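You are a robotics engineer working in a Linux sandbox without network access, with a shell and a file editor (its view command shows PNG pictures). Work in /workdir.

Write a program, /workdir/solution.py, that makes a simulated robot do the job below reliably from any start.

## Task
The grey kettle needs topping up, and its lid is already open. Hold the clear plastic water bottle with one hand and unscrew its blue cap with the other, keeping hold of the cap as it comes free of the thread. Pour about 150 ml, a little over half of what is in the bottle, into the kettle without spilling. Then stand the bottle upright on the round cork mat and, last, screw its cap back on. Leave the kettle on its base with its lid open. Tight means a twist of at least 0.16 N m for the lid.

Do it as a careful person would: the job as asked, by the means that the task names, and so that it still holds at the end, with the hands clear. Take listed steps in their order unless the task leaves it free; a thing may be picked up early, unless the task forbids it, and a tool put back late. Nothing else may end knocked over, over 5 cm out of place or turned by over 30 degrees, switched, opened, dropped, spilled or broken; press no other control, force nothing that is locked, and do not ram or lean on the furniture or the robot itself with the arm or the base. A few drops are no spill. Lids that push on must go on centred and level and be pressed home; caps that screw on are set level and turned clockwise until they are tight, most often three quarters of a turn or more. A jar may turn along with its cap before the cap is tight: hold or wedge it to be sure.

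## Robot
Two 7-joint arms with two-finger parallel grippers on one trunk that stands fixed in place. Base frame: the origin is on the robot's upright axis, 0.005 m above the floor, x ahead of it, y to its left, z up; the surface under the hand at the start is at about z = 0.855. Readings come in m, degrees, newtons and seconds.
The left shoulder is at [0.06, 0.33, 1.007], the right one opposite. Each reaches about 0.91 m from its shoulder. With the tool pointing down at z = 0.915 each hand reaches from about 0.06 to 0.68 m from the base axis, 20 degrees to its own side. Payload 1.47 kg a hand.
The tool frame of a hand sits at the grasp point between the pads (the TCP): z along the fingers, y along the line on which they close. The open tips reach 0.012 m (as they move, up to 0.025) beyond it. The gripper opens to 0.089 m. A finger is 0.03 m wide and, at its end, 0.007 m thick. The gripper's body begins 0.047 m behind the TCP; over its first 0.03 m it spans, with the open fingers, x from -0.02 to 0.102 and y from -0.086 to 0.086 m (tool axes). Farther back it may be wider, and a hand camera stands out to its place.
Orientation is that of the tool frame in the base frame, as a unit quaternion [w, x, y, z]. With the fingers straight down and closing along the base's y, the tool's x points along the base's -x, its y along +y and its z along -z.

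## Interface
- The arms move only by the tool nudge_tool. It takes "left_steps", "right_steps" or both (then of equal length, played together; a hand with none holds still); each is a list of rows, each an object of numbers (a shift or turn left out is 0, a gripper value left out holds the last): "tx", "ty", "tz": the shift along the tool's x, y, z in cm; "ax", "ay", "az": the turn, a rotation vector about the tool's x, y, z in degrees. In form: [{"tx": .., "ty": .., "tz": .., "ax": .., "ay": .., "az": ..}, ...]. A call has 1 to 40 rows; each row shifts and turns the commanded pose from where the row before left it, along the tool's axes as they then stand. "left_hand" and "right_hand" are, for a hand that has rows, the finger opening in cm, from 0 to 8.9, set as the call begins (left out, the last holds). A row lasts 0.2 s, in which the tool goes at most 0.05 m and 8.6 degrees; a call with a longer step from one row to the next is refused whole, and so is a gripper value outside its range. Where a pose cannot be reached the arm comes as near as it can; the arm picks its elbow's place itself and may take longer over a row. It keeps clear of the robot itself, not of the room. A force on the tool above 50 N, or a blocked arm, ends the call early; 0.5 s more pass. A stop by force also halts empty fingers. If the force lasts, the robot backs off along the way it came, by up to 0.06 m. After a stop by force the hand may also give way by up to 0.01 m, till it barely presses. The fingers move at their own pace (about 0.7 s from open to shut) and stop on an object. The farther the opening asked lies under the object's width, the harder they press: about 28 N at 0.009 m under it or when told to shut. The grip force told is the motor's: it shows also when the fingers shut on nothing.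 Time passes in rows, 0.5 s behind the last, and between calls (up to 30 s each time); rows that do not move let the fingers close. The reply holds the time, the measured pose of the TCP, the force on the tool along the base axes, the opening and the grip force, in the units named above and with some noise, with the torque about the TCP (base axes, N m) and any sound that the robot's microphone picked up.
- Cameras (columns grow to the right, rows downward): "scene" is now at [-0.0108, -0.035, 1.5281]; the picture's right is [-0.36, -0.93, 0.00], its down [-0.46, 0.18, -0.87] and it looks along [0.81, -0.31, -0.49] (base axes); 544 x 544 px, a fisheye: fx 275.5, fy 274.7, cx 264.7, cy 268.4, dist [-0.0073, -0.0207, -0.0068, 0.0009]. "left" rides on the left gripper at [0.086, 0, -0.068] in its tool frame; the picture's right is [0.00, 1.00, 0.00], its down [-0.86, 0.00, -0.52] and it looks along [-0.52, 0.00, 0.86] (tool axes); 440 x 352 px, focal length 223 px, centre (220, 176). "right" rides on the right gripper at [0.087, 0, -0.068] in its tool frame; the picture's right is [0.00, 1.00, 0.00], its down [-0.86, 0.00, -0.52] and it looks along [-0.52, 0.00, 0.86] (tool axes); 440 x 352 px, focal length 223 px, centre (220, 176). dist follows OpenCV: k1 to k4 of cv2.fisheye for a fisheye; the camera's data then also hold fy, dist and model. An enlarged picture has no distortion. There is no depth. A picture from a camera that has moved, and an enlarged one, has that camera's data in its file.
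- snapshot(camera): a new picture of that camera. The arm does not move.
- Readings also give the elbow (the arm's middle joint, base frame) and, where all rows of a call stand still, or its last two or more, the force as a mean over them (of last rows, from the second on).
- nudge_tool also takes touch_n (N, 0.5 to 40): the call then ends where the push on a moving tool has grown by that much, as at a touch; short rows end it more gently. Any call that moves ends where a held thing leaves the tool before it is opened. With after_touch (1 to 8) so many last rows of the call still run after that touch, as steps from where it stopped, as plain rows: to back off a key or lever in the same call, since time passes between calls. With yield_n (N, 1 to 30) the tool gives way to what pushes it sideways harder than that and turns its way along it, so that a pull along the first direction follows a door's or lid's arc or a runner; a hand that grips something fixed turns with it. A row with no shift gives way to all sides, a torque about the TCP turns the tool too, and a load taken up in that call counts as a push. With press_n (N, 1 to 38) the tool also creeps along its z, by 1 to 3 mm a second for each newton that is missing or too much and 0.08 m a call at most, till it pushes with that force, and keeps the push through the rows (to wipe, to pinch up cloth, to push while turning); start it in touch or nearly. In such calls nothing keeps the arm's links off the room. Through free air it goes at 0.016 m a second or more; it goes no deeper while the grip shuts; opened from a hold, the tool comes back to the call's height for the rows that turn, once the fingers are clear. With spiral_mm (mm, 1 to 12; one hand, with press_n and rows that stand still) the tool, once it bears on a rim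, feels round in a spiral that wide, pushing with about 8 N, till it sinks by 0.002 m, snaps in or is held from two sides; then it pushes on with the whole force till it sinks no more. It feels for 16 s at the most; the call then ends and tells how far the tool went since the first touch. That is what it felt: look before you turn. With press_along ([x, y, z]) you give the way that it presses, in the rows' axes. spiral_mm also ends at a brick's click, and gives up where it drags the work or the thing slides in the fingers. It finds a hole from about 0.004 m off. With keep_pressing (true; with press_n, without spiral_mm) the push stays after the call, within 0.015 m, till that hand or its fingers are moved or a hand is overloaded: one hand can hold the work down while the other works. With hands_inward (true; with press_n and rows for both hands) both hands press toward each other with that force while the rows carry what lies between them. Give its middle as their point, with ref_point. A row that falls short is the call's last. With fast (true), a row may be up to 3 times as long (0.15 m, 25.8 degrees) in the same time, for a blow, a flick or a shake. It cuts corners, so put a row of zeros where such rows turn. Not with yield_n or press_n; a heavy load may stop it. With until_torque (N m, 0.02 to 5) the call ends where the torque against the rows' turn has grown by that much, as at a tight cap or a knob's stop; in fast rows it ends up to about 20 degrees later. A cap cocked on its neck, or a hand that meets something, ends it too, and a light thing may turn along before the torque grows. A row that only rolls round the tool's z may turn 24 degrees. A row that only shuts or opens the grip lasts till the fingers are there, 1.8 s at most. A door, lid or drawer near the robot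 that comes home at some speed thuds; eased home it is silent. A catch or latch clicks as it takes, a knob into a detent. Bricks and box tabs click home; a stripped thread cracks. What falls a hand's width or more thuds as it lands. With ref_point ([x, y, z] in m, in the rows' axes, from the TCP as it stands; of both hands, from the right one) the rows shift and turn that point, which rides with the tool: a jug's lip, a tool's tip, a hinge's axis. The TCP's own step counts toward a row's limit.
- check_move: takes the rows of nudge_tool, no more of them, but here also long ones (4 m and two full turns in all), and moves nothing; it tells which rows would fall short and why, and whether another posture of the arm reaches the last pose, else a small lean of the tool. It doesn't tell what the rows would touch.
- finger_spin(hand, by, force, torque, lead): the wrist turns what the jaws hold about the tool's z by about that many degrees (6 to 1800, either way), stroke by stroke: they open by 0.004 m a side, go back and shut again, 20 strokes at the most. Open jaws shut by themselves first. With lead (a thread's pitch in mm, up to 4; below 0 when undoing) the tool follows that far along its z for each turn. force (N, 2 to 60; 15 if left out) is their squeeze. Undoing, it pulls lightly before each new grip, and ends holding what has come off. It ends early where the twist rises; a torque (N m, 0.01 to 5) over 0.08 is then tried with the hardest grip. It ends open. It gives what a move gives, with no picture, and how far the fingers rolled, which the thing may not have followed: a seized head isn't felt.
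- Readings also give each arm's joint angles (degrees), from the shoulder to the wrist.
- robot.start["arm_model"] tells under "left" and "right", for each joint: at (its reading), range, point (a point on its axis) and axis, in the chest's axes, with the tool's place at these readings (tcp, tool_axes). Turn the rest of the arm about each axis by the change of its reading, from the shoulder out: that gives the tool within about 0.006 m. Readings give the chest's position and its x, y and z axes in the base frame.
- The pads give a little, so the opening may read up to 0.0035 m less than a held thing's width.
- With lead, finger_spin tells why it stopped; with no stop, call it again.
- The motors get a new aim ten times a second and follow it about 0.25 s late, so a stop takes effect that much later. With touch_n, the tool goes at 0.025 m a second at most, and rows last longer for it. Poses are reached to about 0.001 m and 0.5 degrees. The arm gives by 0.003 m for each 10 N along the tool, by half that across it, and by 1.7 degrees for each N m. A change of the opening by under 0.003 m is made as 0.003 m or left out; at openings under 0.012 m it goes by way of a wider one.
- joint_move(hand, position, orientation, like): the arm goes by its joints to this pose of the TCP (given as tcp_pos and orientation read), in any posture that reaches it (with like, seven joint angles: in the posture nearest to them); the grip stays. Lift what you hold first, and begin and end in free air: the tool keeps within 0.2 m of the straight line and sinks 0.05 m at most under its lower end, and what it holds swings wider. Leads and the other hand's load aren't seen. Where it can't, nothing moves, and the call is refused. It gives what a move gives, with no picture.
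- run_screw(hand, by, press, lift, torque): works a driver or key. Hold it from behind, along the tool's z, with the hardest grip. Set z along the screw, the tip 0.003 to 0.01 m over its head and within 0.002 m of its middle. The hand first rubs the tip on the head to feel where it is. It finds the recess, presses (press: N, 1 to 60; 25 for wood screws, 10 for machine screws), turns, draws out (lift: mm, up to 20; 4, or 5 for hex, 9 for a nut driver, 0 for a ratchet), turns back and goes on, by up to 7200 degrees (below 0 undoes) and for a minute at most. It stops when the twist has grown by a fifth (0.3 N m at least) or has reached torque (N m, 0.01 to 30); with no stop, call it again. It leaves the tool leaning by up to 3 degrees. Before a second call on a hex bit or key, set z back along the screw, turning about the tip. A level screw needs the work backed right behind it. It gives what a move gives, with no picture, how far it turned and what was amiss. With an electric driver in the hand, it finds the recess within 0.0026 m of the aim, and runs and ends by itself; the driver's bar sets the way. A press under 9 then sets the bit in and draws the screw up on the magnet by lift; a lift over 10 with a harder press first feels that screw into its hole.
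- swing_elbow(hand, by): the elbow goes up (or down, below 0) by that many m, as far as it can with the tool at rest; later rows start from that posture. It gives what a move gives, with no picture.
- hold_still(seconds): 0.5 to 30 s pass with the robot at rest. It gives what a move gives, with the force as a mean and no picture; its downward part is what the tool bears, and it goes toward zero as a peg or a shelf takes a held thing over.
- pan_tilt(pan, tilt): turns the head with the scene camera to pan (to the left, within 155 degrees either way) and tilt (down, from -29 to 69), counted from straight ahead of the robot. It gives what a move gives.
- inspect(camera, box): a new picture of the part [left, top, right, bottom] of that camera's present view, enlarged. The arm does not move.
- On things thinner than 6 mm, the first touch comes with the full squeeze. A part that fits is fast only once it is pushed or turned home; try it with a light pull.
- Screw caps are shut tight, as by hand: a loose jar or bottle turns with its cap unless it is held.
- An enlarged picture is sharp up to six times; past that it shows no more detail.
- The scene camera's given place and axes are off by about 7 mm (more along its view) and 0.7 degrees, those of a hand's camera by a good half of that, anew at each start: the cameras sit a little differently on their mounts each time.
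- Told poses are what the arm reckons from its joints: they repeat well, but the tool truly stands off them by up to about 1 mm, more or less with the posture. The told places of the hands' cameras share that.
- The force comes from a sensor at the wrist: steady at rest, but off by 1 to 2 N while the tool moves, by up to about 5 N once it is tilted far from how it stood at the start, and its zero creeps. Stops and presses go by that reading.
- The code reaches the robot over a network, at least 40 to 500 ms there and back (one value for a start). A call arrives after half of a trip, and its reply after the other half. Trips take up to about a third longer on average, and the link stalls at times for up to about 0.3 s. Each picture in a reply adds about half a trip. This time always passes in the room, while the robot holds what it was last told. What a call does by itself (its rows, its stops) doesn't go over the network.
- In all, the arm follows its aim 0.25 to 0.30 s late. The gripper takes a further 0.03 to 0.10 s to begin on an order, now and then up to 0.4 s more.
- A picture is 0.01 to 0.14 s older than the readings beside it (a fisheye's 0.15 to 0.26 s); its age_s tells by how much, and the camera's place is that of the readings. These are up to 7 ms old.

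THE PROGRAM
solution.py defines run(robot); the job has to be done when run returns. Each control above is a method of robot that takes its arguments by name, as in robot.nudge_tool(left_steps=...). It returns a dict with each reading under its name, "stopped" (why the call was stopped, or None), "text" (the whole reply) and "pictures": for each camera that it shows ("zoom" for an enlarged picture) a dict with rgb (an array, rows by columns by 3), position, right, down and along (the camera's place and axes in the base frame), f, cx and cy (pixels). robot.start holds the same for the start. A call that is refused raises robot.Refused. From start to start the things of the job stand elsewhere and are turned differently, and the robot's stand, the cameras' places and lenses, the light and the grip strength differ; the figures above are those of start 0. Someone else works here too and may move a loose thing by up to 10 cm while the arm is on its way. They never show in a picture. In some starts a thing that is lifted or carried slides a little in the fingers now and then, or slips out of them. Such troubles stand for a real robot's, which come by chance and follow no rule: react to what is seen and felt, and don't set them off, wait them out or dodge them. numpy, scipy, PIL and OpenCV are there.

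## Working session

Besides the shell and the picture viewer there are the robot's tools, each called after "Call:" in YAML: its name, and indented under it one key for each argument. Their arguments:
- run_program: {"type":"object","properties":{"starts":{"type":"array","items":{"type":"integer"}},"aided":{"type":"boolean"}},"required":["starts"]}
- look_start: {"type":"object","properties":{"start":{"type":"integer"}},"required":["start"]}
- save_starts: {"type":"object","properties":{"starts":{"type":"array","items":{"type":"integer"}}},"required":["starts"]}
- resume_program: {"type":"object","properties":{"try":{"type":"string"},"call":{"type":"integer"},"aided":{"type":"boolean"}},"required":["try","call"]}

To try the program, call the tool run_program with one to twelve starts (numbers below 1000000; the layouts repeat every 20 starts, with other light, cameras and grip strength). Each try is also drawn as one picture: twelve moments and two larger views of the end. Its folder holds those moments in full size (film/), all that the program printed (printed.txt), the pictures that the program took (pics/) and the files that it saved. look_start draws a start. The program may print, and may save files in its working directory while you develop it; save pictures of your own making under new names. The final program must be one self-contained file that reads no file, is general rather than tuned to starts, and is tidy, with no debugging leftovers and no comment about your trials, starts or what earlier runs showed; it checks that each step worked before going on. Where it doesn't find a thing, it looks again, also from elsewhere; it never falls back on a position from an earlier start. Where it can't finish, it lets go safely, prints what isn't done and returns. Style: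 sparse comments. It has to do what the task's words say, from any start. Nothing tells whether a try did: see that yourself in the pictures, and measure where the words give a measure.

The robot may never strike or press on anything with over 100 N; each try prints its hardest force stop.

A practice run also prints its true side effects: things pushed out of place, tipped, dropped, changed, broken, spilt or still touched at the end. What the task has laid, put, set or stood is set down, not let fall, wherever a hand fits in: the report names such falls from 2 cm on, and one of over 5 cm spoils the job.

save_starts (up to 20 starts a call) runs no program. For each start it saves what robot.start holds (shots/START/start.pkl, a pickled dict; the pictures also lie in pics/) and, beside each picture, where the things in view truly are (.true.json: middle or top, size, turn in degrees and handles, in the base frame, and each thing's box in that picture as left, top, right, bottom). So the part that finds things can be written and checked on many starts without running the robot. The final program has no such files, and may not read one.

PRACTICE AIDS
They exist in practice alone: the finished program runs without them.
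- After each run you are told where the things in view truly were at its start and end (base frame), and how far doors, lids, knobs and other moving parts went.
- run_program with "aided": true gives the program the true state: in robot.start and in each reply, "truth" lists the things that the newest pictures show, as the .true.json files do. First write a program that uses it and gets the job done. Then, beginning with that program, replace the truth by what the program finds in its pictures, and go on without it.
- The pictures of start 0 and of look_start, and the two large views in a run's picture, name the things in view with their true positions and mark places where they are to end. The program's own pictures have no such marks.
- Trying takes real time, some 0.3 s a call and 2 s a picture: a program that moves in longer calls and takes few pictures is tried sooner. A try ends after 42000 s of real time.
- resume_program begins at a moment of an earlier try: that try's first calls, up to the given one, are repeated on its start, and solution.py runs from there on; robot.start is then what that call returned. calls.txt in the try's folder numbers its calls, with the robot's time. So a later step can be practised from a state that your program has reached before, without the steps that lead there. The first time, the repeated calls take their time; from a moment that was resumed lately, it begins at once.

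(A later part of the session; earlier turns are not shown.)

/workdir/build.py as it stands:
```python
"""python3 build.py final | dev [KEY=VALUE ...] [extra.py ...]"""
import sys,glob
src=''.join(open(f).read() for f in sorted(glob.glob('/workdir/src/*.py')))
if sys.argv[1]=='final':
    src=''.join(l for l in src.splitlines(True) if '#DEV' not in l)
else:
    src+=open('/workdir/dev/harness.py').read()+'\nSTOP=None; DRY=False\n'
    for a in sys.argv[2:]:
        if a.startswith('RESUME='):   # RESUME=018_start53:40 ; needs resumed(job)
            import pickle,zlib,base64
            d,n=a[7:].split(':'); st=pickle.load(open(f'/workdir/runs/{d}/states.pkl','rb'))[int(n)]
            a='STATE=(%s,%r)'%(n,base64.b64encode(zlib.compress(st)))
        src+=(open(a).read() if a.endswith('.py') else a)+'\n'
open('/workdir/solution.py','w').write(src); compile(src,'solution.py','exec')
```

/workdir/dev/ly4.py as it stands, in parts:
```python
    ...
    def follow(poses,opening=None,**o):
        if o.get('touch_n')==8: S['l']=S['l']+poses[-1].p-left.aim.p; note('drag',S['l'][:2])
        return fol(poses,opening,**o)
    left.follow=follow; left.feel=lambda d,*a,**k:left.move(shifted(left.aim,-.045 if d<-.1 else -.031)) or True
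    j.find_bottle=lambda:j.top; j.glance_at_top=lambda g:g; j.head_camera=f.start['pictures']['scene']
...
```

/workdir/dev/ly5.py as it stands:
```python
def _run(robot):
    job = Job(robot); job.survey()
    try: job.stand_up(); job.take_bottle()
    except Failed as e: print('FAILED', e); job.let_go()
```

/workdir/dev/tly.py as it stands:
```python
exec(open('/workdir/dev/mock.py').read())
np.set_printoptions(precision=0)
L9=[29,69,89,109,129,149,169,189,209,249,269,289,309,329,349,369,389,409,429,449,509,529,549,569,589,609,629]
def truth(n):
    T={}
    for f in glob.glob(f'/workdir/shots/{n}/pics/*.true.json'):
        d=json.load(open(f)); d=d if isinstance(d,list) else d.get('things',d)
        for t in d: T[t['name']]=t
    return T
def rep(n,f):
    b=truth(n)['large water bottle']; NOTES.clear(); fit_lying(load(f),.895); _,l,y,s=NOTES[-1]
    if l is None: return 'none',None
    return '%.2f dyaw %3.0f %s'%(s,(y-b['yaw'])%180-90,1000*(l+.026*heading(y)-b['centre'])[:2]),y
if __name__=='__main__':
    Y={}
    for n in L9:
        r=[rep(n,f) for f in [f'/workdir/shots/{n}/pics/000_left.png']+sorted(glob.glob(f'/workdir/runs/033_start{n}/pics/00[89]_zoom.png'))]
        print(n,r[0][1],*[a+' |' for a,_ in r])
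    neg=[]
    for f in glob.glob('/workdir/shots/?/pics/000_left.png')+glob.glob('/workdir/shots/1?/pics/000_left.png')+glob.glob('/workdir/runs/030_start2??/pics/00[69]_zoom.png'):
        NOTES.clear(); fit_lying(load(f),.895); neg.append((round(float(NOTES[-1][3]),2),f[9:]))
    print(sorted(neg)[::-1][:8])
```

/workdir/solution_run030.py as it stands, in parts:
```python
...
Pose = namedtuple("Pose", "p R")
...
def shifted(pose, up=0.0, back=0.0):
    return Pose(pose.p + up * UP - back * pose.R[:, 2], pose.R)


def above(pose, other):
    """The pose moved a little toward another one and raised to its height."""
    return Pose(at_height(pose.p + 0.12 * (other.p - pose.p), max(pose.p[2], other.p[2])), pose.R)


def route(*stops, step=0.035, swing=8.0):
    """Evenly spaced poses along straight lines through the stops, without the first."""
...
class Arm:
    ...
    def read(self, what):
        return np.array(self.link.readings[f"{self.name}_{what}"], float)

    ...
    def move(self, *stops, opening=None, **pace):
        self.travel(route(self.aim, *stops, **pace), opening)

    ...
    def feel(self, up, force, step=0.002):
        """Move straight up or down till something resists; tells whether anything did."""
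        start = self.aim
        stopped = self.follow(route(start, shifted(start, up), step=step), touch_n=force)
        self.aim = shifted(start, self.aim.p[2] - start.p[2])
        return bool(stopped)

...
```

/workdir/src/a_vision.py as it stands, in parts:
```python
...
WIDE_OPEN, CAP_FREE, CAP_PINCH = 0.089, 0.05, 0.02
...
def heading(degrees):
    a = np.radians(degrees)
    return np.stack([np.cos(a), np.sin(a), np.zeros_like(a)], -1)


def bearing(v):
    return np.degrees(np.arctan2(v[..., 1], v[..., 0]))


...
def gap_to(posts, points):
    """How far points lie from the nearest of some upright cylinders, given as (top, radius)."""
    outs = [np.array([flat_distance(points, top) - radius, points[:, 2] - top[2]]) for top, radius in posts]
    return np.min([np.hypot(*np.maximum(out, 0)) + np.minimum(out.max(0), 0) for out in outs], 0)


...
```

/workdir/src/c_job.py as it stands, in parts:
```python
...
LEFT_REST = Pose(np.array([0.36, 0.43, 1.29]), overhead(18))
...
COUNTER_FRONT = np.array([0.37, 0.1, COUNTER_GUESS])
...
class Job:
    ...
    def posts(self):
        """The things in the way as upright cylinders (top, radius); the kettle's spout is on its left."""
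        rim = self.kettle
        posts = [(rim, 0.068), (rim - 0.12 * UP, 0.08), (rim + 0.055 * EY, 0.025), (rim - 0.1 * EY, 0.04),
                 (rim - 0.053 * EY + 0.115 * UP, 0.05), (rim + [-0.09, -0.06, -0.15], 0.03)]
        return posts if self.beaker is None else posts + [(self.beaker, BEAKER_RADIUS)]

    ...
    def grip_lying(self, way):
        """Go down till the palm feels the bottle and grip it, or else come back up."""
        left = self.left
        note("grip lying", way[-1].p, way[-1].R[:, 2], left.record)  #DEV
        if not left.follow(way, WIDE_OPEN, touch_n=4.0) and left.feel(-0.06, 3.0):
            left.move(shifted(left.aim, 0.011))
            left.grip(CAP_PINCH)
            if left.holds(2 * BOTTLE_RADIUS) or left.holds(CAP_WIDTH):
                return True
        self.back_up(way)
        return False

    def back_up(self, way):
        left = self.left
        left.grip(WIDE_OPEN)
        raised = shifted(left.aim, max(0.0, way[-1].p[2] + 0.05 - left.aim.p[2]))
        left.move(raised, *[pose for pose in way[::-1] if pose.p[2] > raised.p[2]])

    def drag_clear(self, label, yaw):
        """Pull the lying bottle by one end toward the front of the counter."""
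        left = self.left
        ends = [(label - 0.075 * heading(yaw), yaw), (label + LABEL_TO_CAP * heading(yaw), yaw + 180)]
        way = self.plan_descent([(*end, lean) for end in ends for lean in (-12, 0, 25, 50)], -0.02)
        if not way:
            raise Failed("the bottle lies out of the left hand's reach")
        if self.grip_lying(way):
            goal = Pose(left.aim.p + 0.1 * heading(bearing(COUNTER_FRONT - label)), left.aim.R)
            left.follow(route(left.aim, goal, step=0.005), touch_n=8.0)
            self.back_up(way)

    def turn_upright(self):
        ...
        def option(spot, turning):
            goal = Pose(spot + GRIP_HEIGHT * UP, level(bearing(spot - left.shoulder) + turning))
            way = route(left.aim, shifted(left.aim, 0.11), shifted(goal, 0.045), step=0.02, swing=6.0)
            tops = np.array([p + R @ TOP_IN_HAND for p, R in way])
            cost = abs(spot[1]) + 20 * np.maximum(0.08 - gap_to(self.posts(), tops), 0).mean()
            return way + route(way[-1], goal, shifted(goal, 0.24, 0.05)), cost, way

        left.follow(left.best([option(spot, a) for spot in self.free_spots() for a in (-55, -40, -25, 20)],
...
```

Call:
run_program:
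  starts: [29,129,349,389]
  aided: true

```text
start 29: the program ran to its end; ended at 83 s after 35 calls; force stops 0; side effects: big water bottle is still touched; picture: runs/034_start29/film.png
truly, at the start (base frame, m): large water bottle middle [0.515, 0.038, 0.889], turned -126.0 degrees; kettle middle [0.627, -0.161, 0.97], turned -85.0 degrees; cork trivet middle [0.516, 0.181, 0.862], turned 105.0 degrees; kettle lid middle [0.63, -0.182, 1.128], turned to 81.9 degrees (shut 0.0, open 82.0)
truly, at the end (base frame, m): large water bottle middle [0.4, 0.033, 0.981], turned -96.0 degrees; kettle middle [0.627, -0.161, 0.97], turned -85.0 degrees; cork trivet middle [0.516, 0.181, 0.862], turned 105.0 degrees; lid middle [0.4, 0.033, 1.103], turned -96.0 degrees; kettle switch middle [0.533, -0.194, 0.894], turned to 0.0 degrees (shut 0.0, open 14.0); kettle base middle [0.624, -0.129, 0.867], turned -85.0 degrees; kitchen top drawer middle [0.513, -0.166, 0.715], slid to 0.0 (shut 0.0, open 0.384); kettle lid middle [0.63, -0.182, 1.128], turned to 81.9 degrees (shut 0.0, open 82.0); kettle base cord middle [0.771, 0.06, 0.861]; water heater gas cock middle [0.746, 0.636, 1.201], turned to -0.0 degrees (shut 0.0, open 90.0)
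truly, parts that move: kettle lid turns from 0 (shut) to 82 (open) degrees: 81.9 at the start, 81.9 to 81.9 on the way, 81.9 at the end; water heater igniter button slides from 0 (shut) to 2 (open) mm: -0 at the start, -0 to -0 on the way, -0 at the end; water heater knob turns from 0 (shut) to 170 (open) degrees: 0 at the start, 0 to 0 on the way, 0 at the end; water heater gas cock turns from 0 (shut) to 90 (open) degrees: -0 at the start, -0 to -0 on the way, -0 at the end; kettle switch turns from 0 (shut) to 14 (open) degrees: 0 at the start, 0 to 0 on the way, 0 at the end; kitchen top drawer slides from 0 (shut) to 384 (open) mm: 0 at the start, 0 to 0 on the way, 0 at the end; kitchen third drawer slides from 0 (shut) to 384 (open) mm: 0 at the start, 0 to 0 on the way, 0 at the end

start 129: the program ran to its end; ended at 80 s after 35 calls; force stops 0; side effects: big water bottle is still touched; picture: runs/034_start129/film.png
truly, at the start (base frame, m): large water bottle middle [0.628, 0.33, 0.898], turned -5.0 degrees; kettle middle [0.627, -0.161, 0.977], turned -85.0 degrees; cork trivet middle [0.516, 0.181, 0.869], turned 105.0 degrees; kettle lid middle [0.63, -0.182, 1.135], turned to 82.0 degrees (shut 0.0, open 82.0); left curtain middle [0.753, -0.08, 1.481], its own corners [[0.695, 0.351, 1.036], [0.782, -0.518, 1.031], [0.8, -0.519, 1.934], [0.713, 0.341, 1.933]], 5% lying open; kettle switch middle [0.533, -0.194, 0.901], turned to 0.0 degrees (shut 0.0, open 14.0)
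truly, at the end (base frame, m): large water bottle middle [0.407, 0.032, 0.988], turned -56.0 degrees; kettle middle [0.627, -0.161, 0.977], turned -85.0 degrees; cork trivet middle [0.516, 0.181, 0.869], turned 105.0 degrees; lid middle [0.408, 0.032, 1.11], turned -56.0 degrees; kettle switch middle [0.533, -0.194, 0.901], turned to 0.0 degrees (shut 0.0, open 14.0); kettle base middle [0.624, -0.129, 0.874], turned -85.0 degrees; kitchen top drawer middle [0.513, -0.166, 0.722], slid to 0.0 (shut 0.0, open 0.384); kettle lid middle [0.63, -0.182, 1.135], turned to 82.0 degrees (shut 0.0, open 82.0); kettle base cord middle [0.771, 0.06, 0.869]; water heater gas cock middle [0.746, 0.636, 1.208], turned to -0.0 degrees (shut 0.0, open 90.0)
truly, parts that move: kettle lid turns from 0 (shut) to 82 (open) degrees: 82 at the start, 82 to 82 on the way, 82 at the end; kettle switch turns from 0 (shut) to 14 (open) degrees: 0 at the start, 0 to 0 on the way, 0 at the end; water heater igniter button slides from 0 (shut) to 2 (open) mm: -0 at the start, -0 to -0 on the way, -0 at the end; water heater knob turns from 0 (shut) to 170 (open) degrees: 0 at the start, 0 to 0 on the way, 0 at the end; water heater gas cock turns from 0 (shut) to 90 (open) degrees: -0 at the start, -0 to -0 on the way, -0 at the end; kitchen top drawer slides from 0 (shut) to 384 (open) mm: 0 at the start, 0 to 0 on the way, 0 at the end

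start 349: the program ran to its end; ended at 129 s after 48 calls; force stops 0; side effects: big water bottle is still touched; picture: runs/034_start349/film.png
truly, at the start (base frame, m): large water bottle middle [0.62, -0.002, 0.889], turned 85.0 degrees; kettle middle [0.627, -0.161, 0.968], turned -85.0 degrees; cork trivet middle [0.523, 0.185, 0.86], turned 106.0 degrees; kettle lid middle [0.63, -0.182, 1.126], turned to 81.8 degrees (shut 0.0, open 82.0)
truly, at the end (base frame, m): large water bottle middle [0.404, 0.016, 0.979], turned -66.0 degrees; kettle middle [0.627, -0.161, 0.968], turned -85.0 degrees; cork trivet middle [0.523, 0.185, 0.86], turned 106.0 degrees; lid middle [0.404, 0.016, 1.101], turned -66.0 degrees; kettle switch middle [0.533, -0.194, 0.892], turned to 0.0 degrees (shut 0.0, open 14.0); kettle base middle [0.624, -0.129, 0.865], turned -85.0 degrees; kitchen top drawer middle [0.513, -0.166, 0.713], slid to 0.0 (shut 0.0, open 0.384); kettle lid middle [0.63, -0.182, 1.126], turned to 81.9 degrees (shut 0.0, open 82.0); kettle base cord middle [0.771, 0.06, 0.86]; water heater gas cock middle [0.746, 0.636, 1.199], turned to -0.0 degrees (shut 0.0, open 90.0)
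truly, parts that move: kettle lid turns from 0 (shut) to 82 (open) degrees: 81.8 at the start, 81.8 to 81.9 on the way, 81.9 at the end; water heater igniter button slides from 0 (shut) to 2 (open) mm: -0 at the start, -0 to -0 on the way, -0 at the end; water heater gas cock turns from 0 (shut) to 90 (open) degrees: -0 at the start, -0 to -0 on the way, -0 at the end; kettle switch turns from 0 (shut) to 14 (open) degrees: 0 at the start, 0 to 0 on the way, 0 at the end; kitchen top drawer slides from 0 (shut) to 384 (open) mm: 0 at the start, 0 to 0 on the way, 0 at the end; kitchen third drawer slides from 0 (shut) to 384 (open) mm: 0 at the start, 0 to 0 on the way, 0 at the end; water heater knob turns from 0 (shut) to 170 (open) degrees: 0 at the start, 0 to 0 on the way, 0 at the end

start 389: the program ran to its end; ended at 119 s after 48 calls; force stops 0; side effects: big water bottle is still touched; picture: runs/034_start389/film.png
truly, at the start (base frame, m): large water bottle middle [0.496, -0.05, 0.89], turned -175.0 degrees; kettle middle [0.628, -0.161, 0.97], turned -84.0 degrees; cork trivet middle [0.515, 0.181, 0.863], turned 105.0 degrees; kettle lid middle [0.631, -0.183, 1.129], turned to 81.9 degrees (shut 0.0, open 82.0); lid middle [0.488, 0.071, 0.89], turned -175.0 degrees
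truly, at the end (base frame, m): large water bottle middle [0.502, 0.03, 0.982], turned -1.0 degrees; kettle middle [0.628, -0.161, 0.97], turned -84.0 degrees; cork trivet middle [0.495, 0.216, 0.863], turned 102.0 degrees; lid middle [0.503, 0.03, 1.104], turned -1.0 degrees; kettle base middle [0.624, -0.129, 0.868], turned -85.0 degrees; kettle switch middle [0.534, -0.195, 0.895], turned to 0.0 degrees (shut 0.0, open 14.0); kettle base cord middle [0.77, 0.06, 0.862]; kettle lid middle [0.631, -0.182, 1.129], turned to 81.9 degrees (shut 0.0, open 82.0); kitchen top drawer middle [0.513, -0.166, 0.716], slid to 0.0 (shut 0.0, open 0.384); plastic beaker middle [0.807, 0.276, 0.917], turned -85.0 degrees; cooker gas cock middle [0.911, -0.009, 0.965], turned to 90.0 degrees (shut 0.0, open 90.0); kettle base plug middle [0.918, 0.122, 0.927], turned -85.0 degrees; kitchen third drawer middle [0.511, -0.166, 0.556], slid to 0.0 (shut 0.0, open 0.384); water heater gas cock middle [0.746, 0.637, 1.202], turned to -0.0 degrees (shut 0.0, open 90.0)
truly, parts that move: kettle lid turns from 0 (shut) to 82 (open) degrees: 81.9 at the start, 81.9 to 81.9 on the way, 81.9 at the end; water heater igniter button slides from 0 (shut) to 2 (open) mm: -0 at the start, -0 to -0 on the way, -0 at the end; water heater gas cock turns from 0 (shut) to 90 (open) degrees: -0 at the start, -0 to -0 on the way, -0 at the end; kettle switch turns from 0 (shut) to 14 (open) degrees: 0 at the start, 0 to 0 on the way, 0 at the end; kitchen top drawer slides from 0 (shut) to 384 (open) mm: 0 at the start, 0 to 0 on the way, 0 at the end; kitchen third drawer slides from 0 (shut) to 384 (open) mm: 0 at the start, 0 to 0 on the way, 0 at the end; pan cupboard right door turns from 0 (shut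) to 100 (open) degrees: 0 at the start, 0 to 0 on the way, 0 at the end; water heater knob turns from 0 (shut) to 170 (open) degrees: 0 at the start, 0 to 0 on the way, 0 at the end
```

```bash
cd /workdir
for s in 389; do grep -v "inspec\|snapsh\|T lid\|T kettle\|find_\|fit_top" runs/034_start$s/log.txt | cut -c1-215 | sed -n '8,52p'; done; for s in 29 129 349; do echo; grep "fit_lying\|sight left\|!!" runs/034_start$s/log.txt | cut -c1-200; done
```

```text
  * fit_lying [ 0.4943 -0.0787  0.895 ] 93.0 1.0106
11 nudge_ left=26 t 18.3 w24 [0.4702, 0.0112, 1.1761] F [0.0, -0.1, 0.1] M [0.03, 0.02, -0.03] o 0.0887 q [-4, 23, 61, 63, -20, 104, -78]
  * fit_lying [ 0.4965 -0.0735  0.895 ] 93.0 1.2621
  * sight left [ 0.4954 -0.0761  0.895 ] bias [-0.0027  0.0007 -0.    ] res 0.0
  * grip lying [0.4877 0.0707 0.915 ] [-0.0109  0.2076 -0.9781] 0.75
13 nudge_ touch_n=4.0 left_hand=8.9 left=13 t 30.9 w54 [0.4873, 0.0706, 0.916] F [0.1, -0.3, 0.1] M [0.05, 0.01, 0.0] o 0.0887 q [-8, 20, 48, 106, -25, 71, -36]
14 nudge_ touch_n=3.0 left=30 t 35.7 w23 [0.4878, 0.0706, 0.8787] F [-0.4, 0.1, 0.7] M [-0.04, -0.03, -0.05] o 0.0887 q [-7, 23, 47, 109, -28, 66, -34] !! ["stopped in row 21 (left hand): the force on the tool chang
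15 nudge_ left=1 t 36.5 w5 [0.4876, 0.0716, 0.8893] F [-0.1, -0.3, -0.2] M [0.05, -0.02, -0.02] o 0.0887 q [-7, 22, 47, 109, -27, 67, -34]
16 nudge_ left_hand=2.0 left=1 t 38.0 w10 [0.4881, 0.0714, 0.8905] F [-0.18, 0.25, 1.41] M [0.03, 0.07, -0.04] o 0.0313 q [-7, 22, 47, 108, -27, 67, -35]
      T large water bottle [0.496, -0.05, 0.892] -174.0 91
17 nudge_ touch_n=8.0 left=20 t 42.6 w20 [0.4299, 0.1506, 0.8908] F [1.9, -3.4, 3.7] M [0.1, -0.07, 0.05] o 0.0313 q [-18, -1, 48, 130, -11, 57, -50]
      T large water bottle [0.438, 0.029, 0.892] -174.0 91
      T cork trivet [0.494, 0.215, 0.863] 101.0 0
18 nudge_ left_hand=8.9 left=1 t 44.3 w13 [0.4303, 0.1511, 0.8904] F [0.23, -0.64, 0.05] M [0.07, 0.02, 0.0] o 0.0887 q [-18, -1, 48, 130, -11, 58, -49]
      T large water bottle [0.438, 0.029, 0.892] -176.0 90
      T cork trivet [0.495, 0.216, 0.863] 102.0 0
19 nudge_ left=18 t 48.6 w18 [0.4704, 0.0107, 1.1749] F [0.3, -0.1, -0.4] M [0.02, 0.04, -0.01] o 0.0887 q [-3, 22, 59, 63, -19, 104, -73]
  * fit_lying [0.4474 0.0016 0.88  ] 93.0 1.3634
22 nudge_ left=25 t 54.7 w26 [0.4328, 0.0749, 1.1749] F [0.1, -0.4, -0.3] M [0.06, 0.01, -0.01] o 0.0887 q [-5, -2, 38, 84, 1, 97, 89]
  * fit_lying [0.435  0.0006 0.895 ] 93.0 0.9875
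24 nudge_ left=26 t 60.8 w25 [0.4318, 0.0752, 1.1749] F [0.2, -0.4, -0.2] M [0.07, 0.02, 0.0] o 0.0887 q [0, -2, 33, 84, 1, 97, -91]
  * fit_lying [0.438  0.0073 0.895 ] 93.0 1.3036
  * sight left [0.4365 0.004  0.895 ] bias [-0.0036  0.0006 -0.    ] res 0.0
  * grip lying [0.4365 0.004  0.915 ] [ 0.  0. -1.] 0.75
26 nudge_ touch_n=4.0 left_hand=8.9 left=24 t 75.9 w68 [0.4365, 0.0042, 0.9145] F [0.2, -0.1, -0.2] M [0.02, 0.03, 0.0] o 0.0887 q [-1, 12, 44, 115, -10, 57, 141]
27 nudge_ touch_n=3.0 left=31 t 80.9 w28 [0.4371, 0.0034, 0.8771] F [0.4, -0.2, 0.5] M [0.01, 0.03, -0.01] o 0.0887 q [-1, 16, 44, 118, -14, 52, 144] !! ["stopped in row 22 (left hand): the force on the tool changed
      T large water bottle [0.438, 0.029, 0.89] -175.0 90
28 nudge_ left=1 t 81.8 w5 [0.4364, 0.0043, 0.8878] F [0.2, 0.2, -0.1] M [-0.01, 0.03, 0.0] o 0.0887 q [-2, 15, 45, 117, -13, 53, 143]
29 nudge_ left_hand=2.0 left=1 t 83.5 w7 [0.4364, 0.0045, 0.8892] F [1.39, 0.14, 1.71] M [0.14, 0.04, 0.01] o 0.0653 q [-2, 14, 45, 118, -13, 53, 143]
      T large water bottle [0.435, 0.029, 0.89] -175.0 90
30 nudge_ left=28 t 90.1 w23 [0.4996, 0.03, 1.0045] F [0.5, 0.0, -3.8] M [0.01, 0.02, -0.03] o 0.0649 q [-2, -6, 47, 147, -141, 57, 162]
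      T large water bottle [0.499, 0.031, 1.029] 1.0 0
  * upright [0.5   0.03  1.005] 0.3855
31 nudge_ touch_n=2.5 left=40 t 94.5 w16 [0.5, 0.0304, 0.9566] F [0.3, 0.5, -2.8] M [0.02, 0.04, -0.08] o 0.0649 q [-1, 5, 48, 149, -145, 69, 161] !! ["stopped in row 19 (left hand): the force on the tool changed by
      T large water bottle [0.499, 0.031, 0.982] 1.0 0
32 nudge_ left_hand=8.9 left=1 t 95.5 w6 [0.5, 0.0304, 0.9568] F [0.49, 0.31, -0.44] M [0.0, 0.03, -0.05] o 0.0887 q [-1, 5, 48, 149, -145, 69, 161]
      T large water bottle [0.498, 0.031, 0.982] 1.0 0
33 nudge_ left=11 t 98.4 w12 [0.4511, 0.0421, 1.1939] F [0.5, 0.7, 0.3] M [0.01, 0.03, -0.11] o 0.0887 q [0, -39, 33, 138, -125, 15, 147]
34 nudge_ left=16 t 103.0 w20 [0.3579, 0.4295, 1.29] F [0.0, -0.3, 0.0] M [0.05, -0.02, -0.01] o 0.0887 q [45, -23, -38, 75, -16, 122, 18]
35 joint_  t 105.0 w8 [0.3603, 0.43, 1.2903] F [0.0, -0.3, 0.0] M [0.04, 0.0, 0.0] o 0.0887 q [-13, -14, -4, 76, -1, 119, 1]
  * plan grip 57.5486 0.5822
38 nudge_ right=18 t 110.2 w20 [0.4667, -0.014, 1.1989] F [-0.7, 0.2, -0.2] M [-0.01, 0.0, -0.12] o 0.0887 q [-15, -36, 36, 140, 127, 52, -114]
40 nudge_ right=5 t 112.0 w8 [0.4863, -0.0361, 1.1887] F [-0.5, 0.1, -0.1] M [0.0, 0.01, -0.08] o 0.0887 q [-11, -36, 38, 139, 141, 35, -94]
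42 nudge_ right=5 t 113.9 w7 [0.4505, 0.0034, 1.199] F [-0.4, 0.9, -0.3] M [0.01, -0.02, -0.15] o 0.0887 q [-25, -54, 59, 132, 154, 16, -111]
  * sight right [0.5003 0.027  1.1086] bias [ 0.0045 -0.0081 -0.0003] res 0.0015

4 snapsh camera=scene t None w1 !! ['taken']
6 snapsh camera=scene t None w3 !! ['taken']
7 snapsh camera=scene t None w3 !! ['taken']
  * fit_lying [0.5106 0.0394 0.88  ] 326.0 0.9935
  * fit_lying [0.4973 0.0441 0.88  ] 326.0 1.2087
  * fit_lying [0.4922 0.0562 0.88  ] 326.0 1.3323
  * sight left [0.4946 0.0498 0.895 ] bias [ 0.0001  0.0053 -0.    ] res 0.0
14 nudge_ touch_n=3.0 left=31 t 39.8 w26 [0.4949, 0.0496, 0.8771] F [-0.2, 0.2, 0.1] M [-0.03, -0.04, -0.01] o 0.0889 q [-1, 18, 37, 114, -13, 52, 8] !! ["stopped in row 22 (left hand): the force on t
18 nudge_ touch_n=2.5 left=40 t 53.0 w15 [0.3997, 0.0301, 0.9575] F [-0.5, -0.1, -5.8] M [-0.21, -0.03, 0.06] o 0.0653 q [9, 1, 3, 153, 109, 80, -155] !! ["stopped in row 19 (left hand): the force on 
23 snapsh camera=scene t None w3 !! ['taken']

4 snapsh camera=scene t None w2 !! ['taken']
6 snapsh camera=scene t None w4 !! ['taken']
7 snapsh camera=scene t None w3 !! ['taken']
  * fit_lying [0.6438 0.3653 0.895 ] 264.0 1.1622
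  * fit_lying [0.6275 0.3576 0.895 ] 265.0 1.3795
  * fit_lying [0.6285 0.3566 0.895 ] 267.0 1.1241
  * sight left [0.628  0.3571 0.895 ] bias [ 0.0004 -0.0005  0.    ] res 0.0
14 nudge_ touch_n=3.0 left=31 t 38.3 w24 [0.6278, 0.3569, 0.8826] F [0.0, -0.2, 0.7] M [0.03, -0.03, -0.01] o 0.0888 q [-23, 25, 23, 100, -12, 57, -91] !! ["stopped in row 20 (left hand): the force on
18 nudge_ touch_n=2.5 left=40 t 51.7 w16 [0.4005, 0.0303, 0.9603] F [1.5, -1.6, -7.6] M [-0.52, 0.06, -0.25] o 0.0651 q [-24, 11, 34, 141, 89, 83, -151] !! ["stopped in row 17 (left hand): the force o
23 snapsh camera=scene t None w3 !! ['taken']

4 snapsh camera=scene t None w2 !! ['taken']
6 snapsh camera=scene t None w3 !! ['taken']
7 snapsh camera=scene t None w3 !! ['taken']
  * fit_lying [0.5999 0.009  0.895 ] 358.0 0.9208
  * fit_lying [0.5971 0.0039 0.895 ] 356.0 1.2033
  * fit_lying [ 0.5895 -0.0058  0.895 ] 356.0 1.1569
  * sight left [ 0.5933 -0.0009  0.895 ] bias [0.006  0.0011 0.    ] res 0.0
14 nudge_ touch_n=3.0 left=31 t 39.4 w22 [0.5193, 0.0015, 0.8808] F [0.0, 0.9, -0.4] M [-0.07, -0.05, -0.1] o 0.0888 q [8, 16, 31, 120, -44, 32, 71] !! ["stopped in row 20 (left hand): the force on th
20 snapsh camera=scene t None w2 !! ['taken']
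  * fit_lying [0.505  0.0516 0.895 ] 358.0 1.1261
  * fit_lying [0.5091 0.0386 0.88  ] 358.0 1.2451
  * fit_lying [0.4971 0.0355 0.895 ] 357.0 1.3667
  * sight left [0.5041 0.0396 0.895 ] bias [0.0069 0.0043 0.    ] res 0.0
27 nudge_ touch_n=3.0 left=30 t 86.9 w23 [0.5043, 0.0393, 0.8754] F [0.1, -0.3, 0.1] M [0.05, 0.03, 0.0] o 0.0888 q [7, 19, 28, 110, -11, 53, 39] !! ["stopped in row 22 (left hand): the force on the t
31 nudge_ touch_n=2.5 left=40 t 100.6 w16 [0.4005, 0.0287, 0.958] F [0.6, 3.1, -2.5] M [0.32, 0.04, -0.36] o 0.0648 q [24, 1, -10, 153, 110, 81, -155] !! ["stopped in row 18 (left hand): the force on 
36 snapsh camera=scene t None w1 !! ['taken']
```

View /workdir/runs/034_start349/film.png

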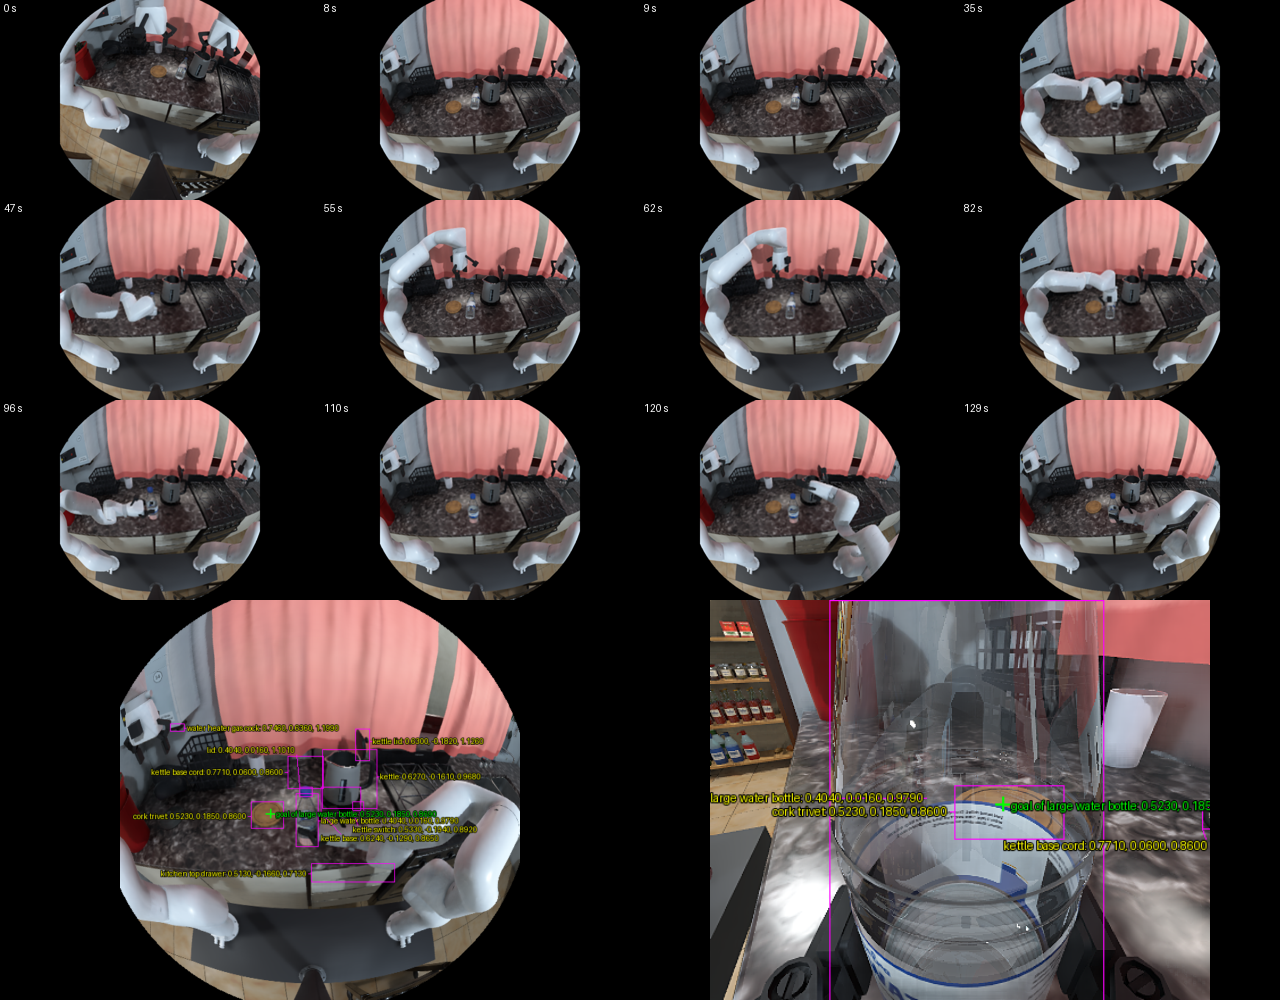

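```bash
cd /workdir && for s in 29 129 349; do echo; grep -v "inspec\|snapsh\|T lid\|T kettle\|find_\|fit_top" runs/034_start$s/log.txt | grep -B5 -A8 "upright" | sed 's/nudge_ //;s/stopped in row/row/;s/(left hand): the force on the tool//' | cut -c1-260; done
```

```text
15 left=1 t 40.8 w4 [0.4944, 0.0502, 0.8878] F [0.0, 0.2, -0.2] M [-0.03, 0.01, 0.0] o 0.0889 q [-2, 17, 37, 113, -12, 54, 8]
16 left_hand=2.0 left=1 t 42.8 w8 [0.4949, 0.0502, 0.8886] F [-0.22, 0.67, 1.52] M [-0.01, 0.08, 0.01] o 0.0653 q [-2, 17, 37, 113, -12, 54, 8]
      T large water bottle [0.514, 0.037, 0.89] -125.0 90
17 left=23 t 48.5 w20 [0.3997, 0.03, 1.0046] F [-0.5, -0.1, -5.9] M [-0.2, -0.03, 0.02] o 0.0653 q [10, -8, 4, 153, 108, 78, -147]
      T large water bottle [0.399, 0.031, 1.028] -96.0 1
  * upright [0.4   0.03  1.005] 0.31
18 touch_n=2.5 left=40 t 53.0 w15 [0.3997, 0.0301, 0.9575] F [-0.5, -0.1, -5.8] M [-0.21, -0.03, 0.06] o 0.0653 q [9, 1, 3, 153, 109, 80, -155] !! ["row 19  changed by as much as was asked; the commanded pose now lies on the row's line, as far along as the too
      T large water bottle [0.399, 0.031, 0.981] -96.0 1
19 left_hand=8.9 left=1 t 54.3 w6 [0.3998, 0.03, 0.9578] F [-0.57, -0.29, -2.6] M [-0.2, -0.03, 0.06] o 0.0889 q [9, 1, 3, 153, 109, 80, -155]
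      T large water bottle [0.4, 0.032, 0.981] -96.0 0
20 left=11 t 57.4 w13 [0.3922, 0.0797, 1.1937] F [-0.7, -0.2, -1.5] M [-0.18, -0.04, 0.08] o 0.0889 q [5, -34, -1, 146, 94, 77, -112]
21 left=20 t 62.4 w21 [0.36, 0.4294, 1.2905] F [0.0, 0.3, 0.0] M [-0.04, 0.01, -0.01] o 0.0889 q [-31, -15, 9, 76, 3, 119, -3]
22 joint_  t 63.9 w7 [0.3601, 0.4306, 1.2903] F [-0.2, 0.3, -0.1] M [-0.03, -0.02, 0.0] o 0.0889 q [-14, -14, -3, 76, -1, 119, 0]
  * plan grip 88.39 0.91

15 left=1 t 39.3 w4 [0.6272, 0.3571, 0.8932] F [0.3, 0.3, -0.4] M [-0.03, 0.04, -0.01] o 0.0888 q [-23, 24, 24, 100, -11, 58, -92]
16 left_hand=2.0 left=1 t 41.4 w10 [0.6278, 0.3574, 0.8942] F [-0.7, 0.15, 1.21] M [0.0, -0.05, 0.02] o 0.0651 q [-23, 24, 23, 99, -11, 59, -92]
      T large water bottle [0.626, 0.33, 0.897] -6.0 90
17 left=26 t 47.4 w32 [0.3999, 0.0301, 1.005] F [1.4, -1.6, -7.3] M [-0.48, 0.05, -0.24] o 0.0651 q [-25, 2, 34, 142, 92, 87, -144]
      T large water bottle [0.4, 0.031, 1.033] -52.0 0
  * upright [0.4   0.03  1.005] 0.97
18 touch_n=2.5 left=40 t 51.7 w16 [0.4005, 0.0303, 0.9603] F [1.5, -1.6, -7.6] M [-0.52, 0.06, -0.25] o 0.0651 q [-24, 11, 34, 141, 89, 83, -151] !! ["row 17  changed by as much as was asked; the commanded pose now lies on the row's line, as far along as the t
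      T large water bottle [0.401, 0.031, 0.988] -52.0 1
19 left_hand=8.9 left=1 t 53.0 w6 [0.4, 0.0299, 0.9604] F [1.43, -1.62, -4.49] M [-0.56, 0.06, -0.22] o 0.0888 q [-24, 11, 34, 141, 89, 83, -151]
      T large water bottle [0.402, 0.032, 0.988] -52.0 0
20 left=11 t 56.0 w14 [0.4061, 0.0798, 1.1935] F [1.7, -1.9, -3.3] M [-0.5, 0.05, -0.26] o 0.0888 q [-27, -19, 23, 133, 91, 104, -115]
21 left=21 t 61.0 w20 [0.3604, 0.4307, 1.29] F [-0.5, -0.4, -0.2] M [0.06, -0.06, 0.0] o 0.0888 q [-67, -18, 32, 75, 11, 120, -12]
22 joint_  t 63.1 w9 [0.3603, 0.4303, 1.29] F [0.1, 0.0, -0.3] M [0.0, 0.02, 0.01] o 0.0888 q [-13, -14, -4, 75, -1, 119, 1]
  * plan grip 70.2162 1.0

27 touch_n=3.0 left=30 t 86.9 w23 [0.5043, 0.0393, 0.8754] F [0.1, -0.3, 0.1] M [0.05, 0.03, 0.0] o 0.0888 q [7, 19, 28, 110, -11, 53, 39] !! ["row 22  changed by as much as was asked; the commanded pose now lies on the row's line, as far along as the tool got
28 left=1 t 87.9 w4 [0.5045, 0.0393, 0.8863] F [0.3, 0.1, 0.6] M [-0.01, 0.04, -0.01] o 0.0888 q [7, 18, 28, 110, -10, 54, 39]
29 left_hand=2.0 left=1 t 89.9 w9 [0.5045, 0.0391, 0.8868] F [-0.13, 0.09, 0.48] M [0.05, -0.12, 0.02] o 0.0648 q [7, 18, 28, 110, -10, 54, 39]
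30 left=26 t 96.2 w25 [0.4009, 0.0292, 1.005] F [1.0, 3.1, -2.6] M [0.31, 0.04, -0.4] o 0.0648 q [24, -8, -10, 153, 108, 76, -147]
      T large water bottle [0.402, 0.023, 1.027] -66.0 3
  * upright [0.4   0.03  1.005] 0.5991
31 touch_n=2.5 left=40 t 100.6 w16 [0.4005, 0.0287, 0.958] F [0.6, 3.1, -2.5] M [0.32, 0.04, -0.36] o 0.0648 q [24, 1, -10, 153, 110, 81, -155] !! ["row 18  changed by as much as was asked; the commanded pose now lies on the row's line, as far along as the too
      T large water bottle [0.401, 0.023, 0.98] -66.0 3
32 left_hand=8.9 left=1 t 102.0 w5 [0.4005, 0.0287, 0.958] F [0.67, 3.04, 0.76] M [0.29, 0.04, -0.38] o 0.0888 q [24, 1, -10, 153, 110, 81, -155]
      T large water bottle [0.403, 0.014, 0.979] -66.0 1
33 left=11 t 105.0 w11 [0.3923, 0.0786, 1.1943] F [0.5, 3.3, 1.7] M [0.3, 0.05, -0.34] o 0.0888 q [18, -35, -10, 146, 92, 70, -113]
      T large water bottle [0.402, 0.016, 0.979] -66.0 0
34 left=20 t 110.0 w22 [0.3593, 0.4288, 1.2905] F [0.0, -0.4, 0.2] M [0.07, -0.01, 0.0] o 0.0888 q [-22, -15, 3, 76, 1, 119, -1]
35 joint_  t 111.2 w5 [0.3601, 0.4299, 1.2898] F [0.0, -0.5, 0.3] M [0.08, 0.0, 0.0] o 0.0888 q [-13, -15, -4, 76, -1, 119, 1]
```

```bash
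cd /workdir && ls runs/034_start129/film; python3 - <<'E'
from PIL import Image
import glob
fs=sorted(glob.glob('/workdir/runs/034_start129/film/*.png'))
im=Image.new('RGB',(1600,800))
for k,f in enumerate(fs[2:10]):
    im.paste(Image.open(f).crop((0,60,360,420)).resize((400,400)),(400*(k%4),400*(k//4)))
im.save('/tmp/a.png')
E
```

```text
00_0s.png
01_6s.png
02_9s.png
03_10s.png
04_20s.png
05_33s.png
06_47s.png
07_53s.png
08_61s.png
09_63s.png
10_76s.png
11_80s.png
```

View /tmp/a.png

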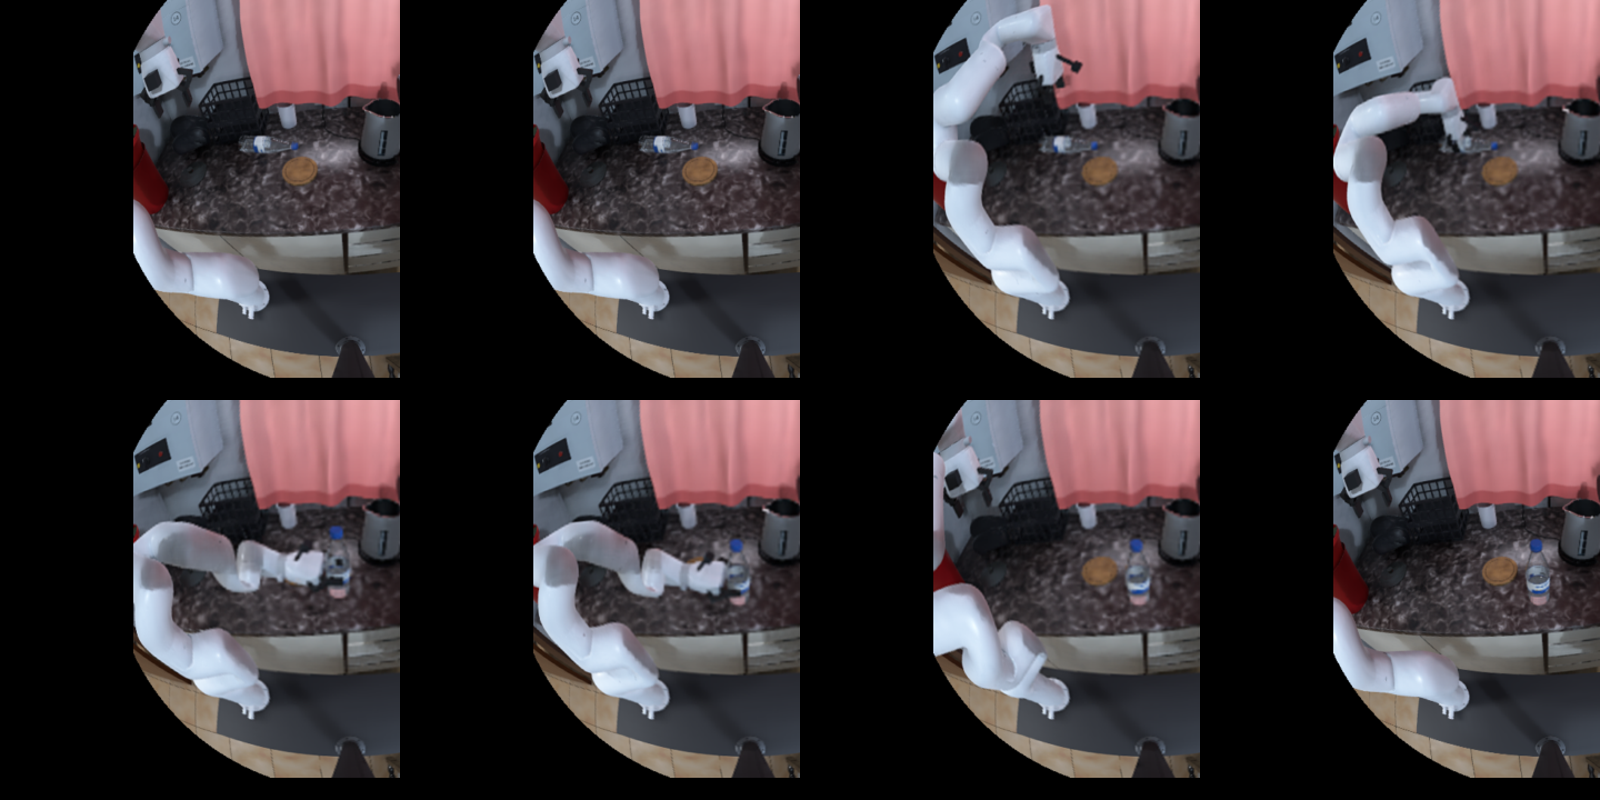

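```bash
cd /workdir && python3 - <<'E'
s=open('src/c_job.py').read()
s=s.replace('''            goal = Pose(left.aim.p + 0.1 * heading(bearing(COUNTER_FRONT - label)), left.aim.R)
''','''            left.move(shifted(left.aim, 0.02), step=0.01)
            goal = Pose(left.aim.p + 0.1 * heading(bearing(COUNTER_FRONT - label)), left.aim.R)
''')
s=s.replace('''touch_n=8.0)
            self.back_up(way)''','''touch_n=8.0)
            left.feel(-0.02, 6.0, step=0.004)
            self.back_up(way)''')
s=s.replace("left.follow(way, WIDE_OPEN, touch_n=4.0)","left.follow(way, WIDE_OPEN, touch_n=5.0)")
s=s.replace('''            return way + route(way[-1], goal, shifted(goal, 0.24, 0.05)), cost, way
''','''            clear = shifted(goal, 0.235, 0.05)
            return way + route(way[-1], goal, clear, above(clear, LEFT_REST), LEFT_REST), cost, way
''')
s=s.replace('''            cost = abs(spot[1]) + 20 * np.maximum(0.08 - gap_to(self.posts(), tops), 0).mean()''','''            cost = abs(spot[1]) + 20 * np.maximum(0.08 - gap_to(self.posts(), tops[6:]), 0).mean()''')
open('src/c_job.py','w').write(s)
s=open('dev/ly4.py').read()
s=s.replace("-.045 if d<-.1 else -.031","-.045 if d<-.1 else max(d,-.038)")
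open('dev/ly4.py','w').write(s)
E
python3 dev/ly4.py | grep -v "0.97; plan grip  0.9[4-8]; 0.[234]s" | sed 's/grip lying/g/g;s/plan grip/pg/'
grep -h "\* find_mat" runs/0[23]*/log.txt | awk '{print $NF}' | sort -n | awk '{b=int($1*20)/20; c[b]++} END{for(k in c) print k,c[k]}' | sort -n | tr '\n' ';'
python3 build.py dev DRY=True
```

```text
29 [0.49 0.05] 325 ok lim 19 j7 g [0.49 0.05] 0.75; upright [0.5  0.33] 0.42; pg  0.97; 0.4s
69 [0.85 0.05] 86 the bottle lies out of the left hand's reach lim 59 j6 0.1s
89 [0.4 0.3] 279 ok lim 25 j7 g [0.4 0.3] 0.75; upright [0.4  0.03] 0.88; pg  0.98; 0.2s
109 [0.46 0.06] 319 ok lim 24 j7 g [0.46 0.06] 0.75; upright [0.4  0.03] 0.61; pg  0.96; 0.3s
129 [0.63 0.36] 265 ok lim 25 j7 g [0.63 0.36] 0.75; upright [0.4  0.03] 0.88; pg  0.97; 0.2s
149 [0.43 0.01] 344 ok lim 19 j7 g [0.43 0.01] 0.75; upright [0.4  0.03] 0.60; pg  0.92; 0.5s
169 [ 0.59 -0.01] 28 ok lim 24 j7 g [ 0.52 -0.04] 0.12; drag [0.5  0.04] 0.00; g [0.5  0.04] 0.73; upright [0.4  0.03] 0.85; pg  0.94; 0.5s
189 [0.52 0.41] 329 ok lim 25 j7 g [0.52 0.41] 0.75; upright [0.4  0.03] 0.88; pg  0.98; 0.2s
209 [0.42 0.02] 338 ok lim 19 j7 g [0.42 0.02] 0.75; upright [0.4  0.03] 0.67; pg  0.92; 0.5s
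249 [ 0.52 -0.36] 6 the bottle lies out of the left hand's reach lim 59 j6 0.1s
269 [ 0.39 -0.16] 244 ok lim 15 j3 g [ 0.39 -0.16] 0.60; upright [0.5  0.03] 0.68; pg  0.70; 0.7s
289 [ 0.51 -0.08] 233 ok lim 21 j2 g [ 0.42 -0.2 ] 0.75; drag [0.45 0.  ] 0.00; g [0.45 0.  ] 0.75; upright [0.4  0.03] 0.85; pg  0.99; 0.3s
329 [0.64 0.25] 291 ok lim 24 j7 g [0.64 0.25] 0.72; upright [0.4  0.03] 0.88; pg  0.96; 0.3s
349 [ 0.59 -0.  ] 356 ok lim 19 j7 g [0.52 0.01] 0.75; drag [0.5  0.04] 0.00; g [0.5  0.04] 0.75; upright [0.4  0.03] 0.67; pg  0.93; 0.6s
369 [ 0.76 -0.05] 163 ok lim 14 j1 g [ 0.62 -0.01] -0.22; drag [ 0.67 -0.02] 0.00; g [0.53 0.03] 0.75; drag [0.58 0.02] 0.00; g [0.58 0.02] -0.13; upright [0.4  0.03] 0.35; pg  0.91; 0.6s
389 [ 0.5  -0.08] 93 the left arm has no safe way lim 29 j7 g [0.49 0.07] 0.75; drag [0.44 0.01] 0.00; g [0.44 0.01] 0.75; 0.5s
409 [0.43 0.31] 248 ok lim 25 j7 g [0.43 0.31] 0.75; upright [0.4  0.03] 0.85; pg  0.97; 0.3s
429 [ 0.57 -0.01] 8 ok lim 19 j7 g [ 0.5  -0.02] 0.75; drag [0.48 0.04] 0.00; g [0.48 0.04] 0.75; upright [0.4  0.03] 0.79; pg  0.93; 0.6s
449 [0.55 0.41] 267 ok lim 25 j7 g [0.55 0.41] 0.75; upright [0.4  0.03] 0.88; pg  0.97; 0.2s
509 [0.61 0.22] 273 ok lim 24 j7 g [0.61 0.22] 0.75; upright [0.4  0.03] 0.88; pg  0.96; 0.3s
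529 [0.46 0.34] 275 ok lim 25 j7 g [0.46 0.34] 0.75; upright [0.4  0.03] 0.88; pg  0.98; 0.2s
549 [ 0.36 -0.02] 353 ok lim 20 j7 g [ 0.36 -0.02] 0.75; upright [0.4  0.03] 0.86; pg  0.95; 0.4s
569 [0.52 0.09] 347 ok lim 22 j4 g [0.52 0.09] 0.75; upright [0.5  0.03] 0.85; pg  0.65; 0.6s
589 [0.67 0.35] 308 ok lim 24 j7 g [0.67 0.35] 0.34; upright [0.4  0.03] 0.69; pg  0.96; 0.3s
609 [ 0.64 -0.  ] 10 ok lim 19 j7 g [ 0.56 -0.02] -0.05; drag [0.54 0.03] 0.00; g [0.54 0.03] 0.11; upright [0.4  0.03] 0.47; pg  0.94; 0.6s
0.15 1;0.25 5;0.35 7;0.4 5;0.45 37;0.5 60;0.55 34;0.6 26;0.65 74;0.7 68;0.75 83;0.8 56;0.85 7;
```

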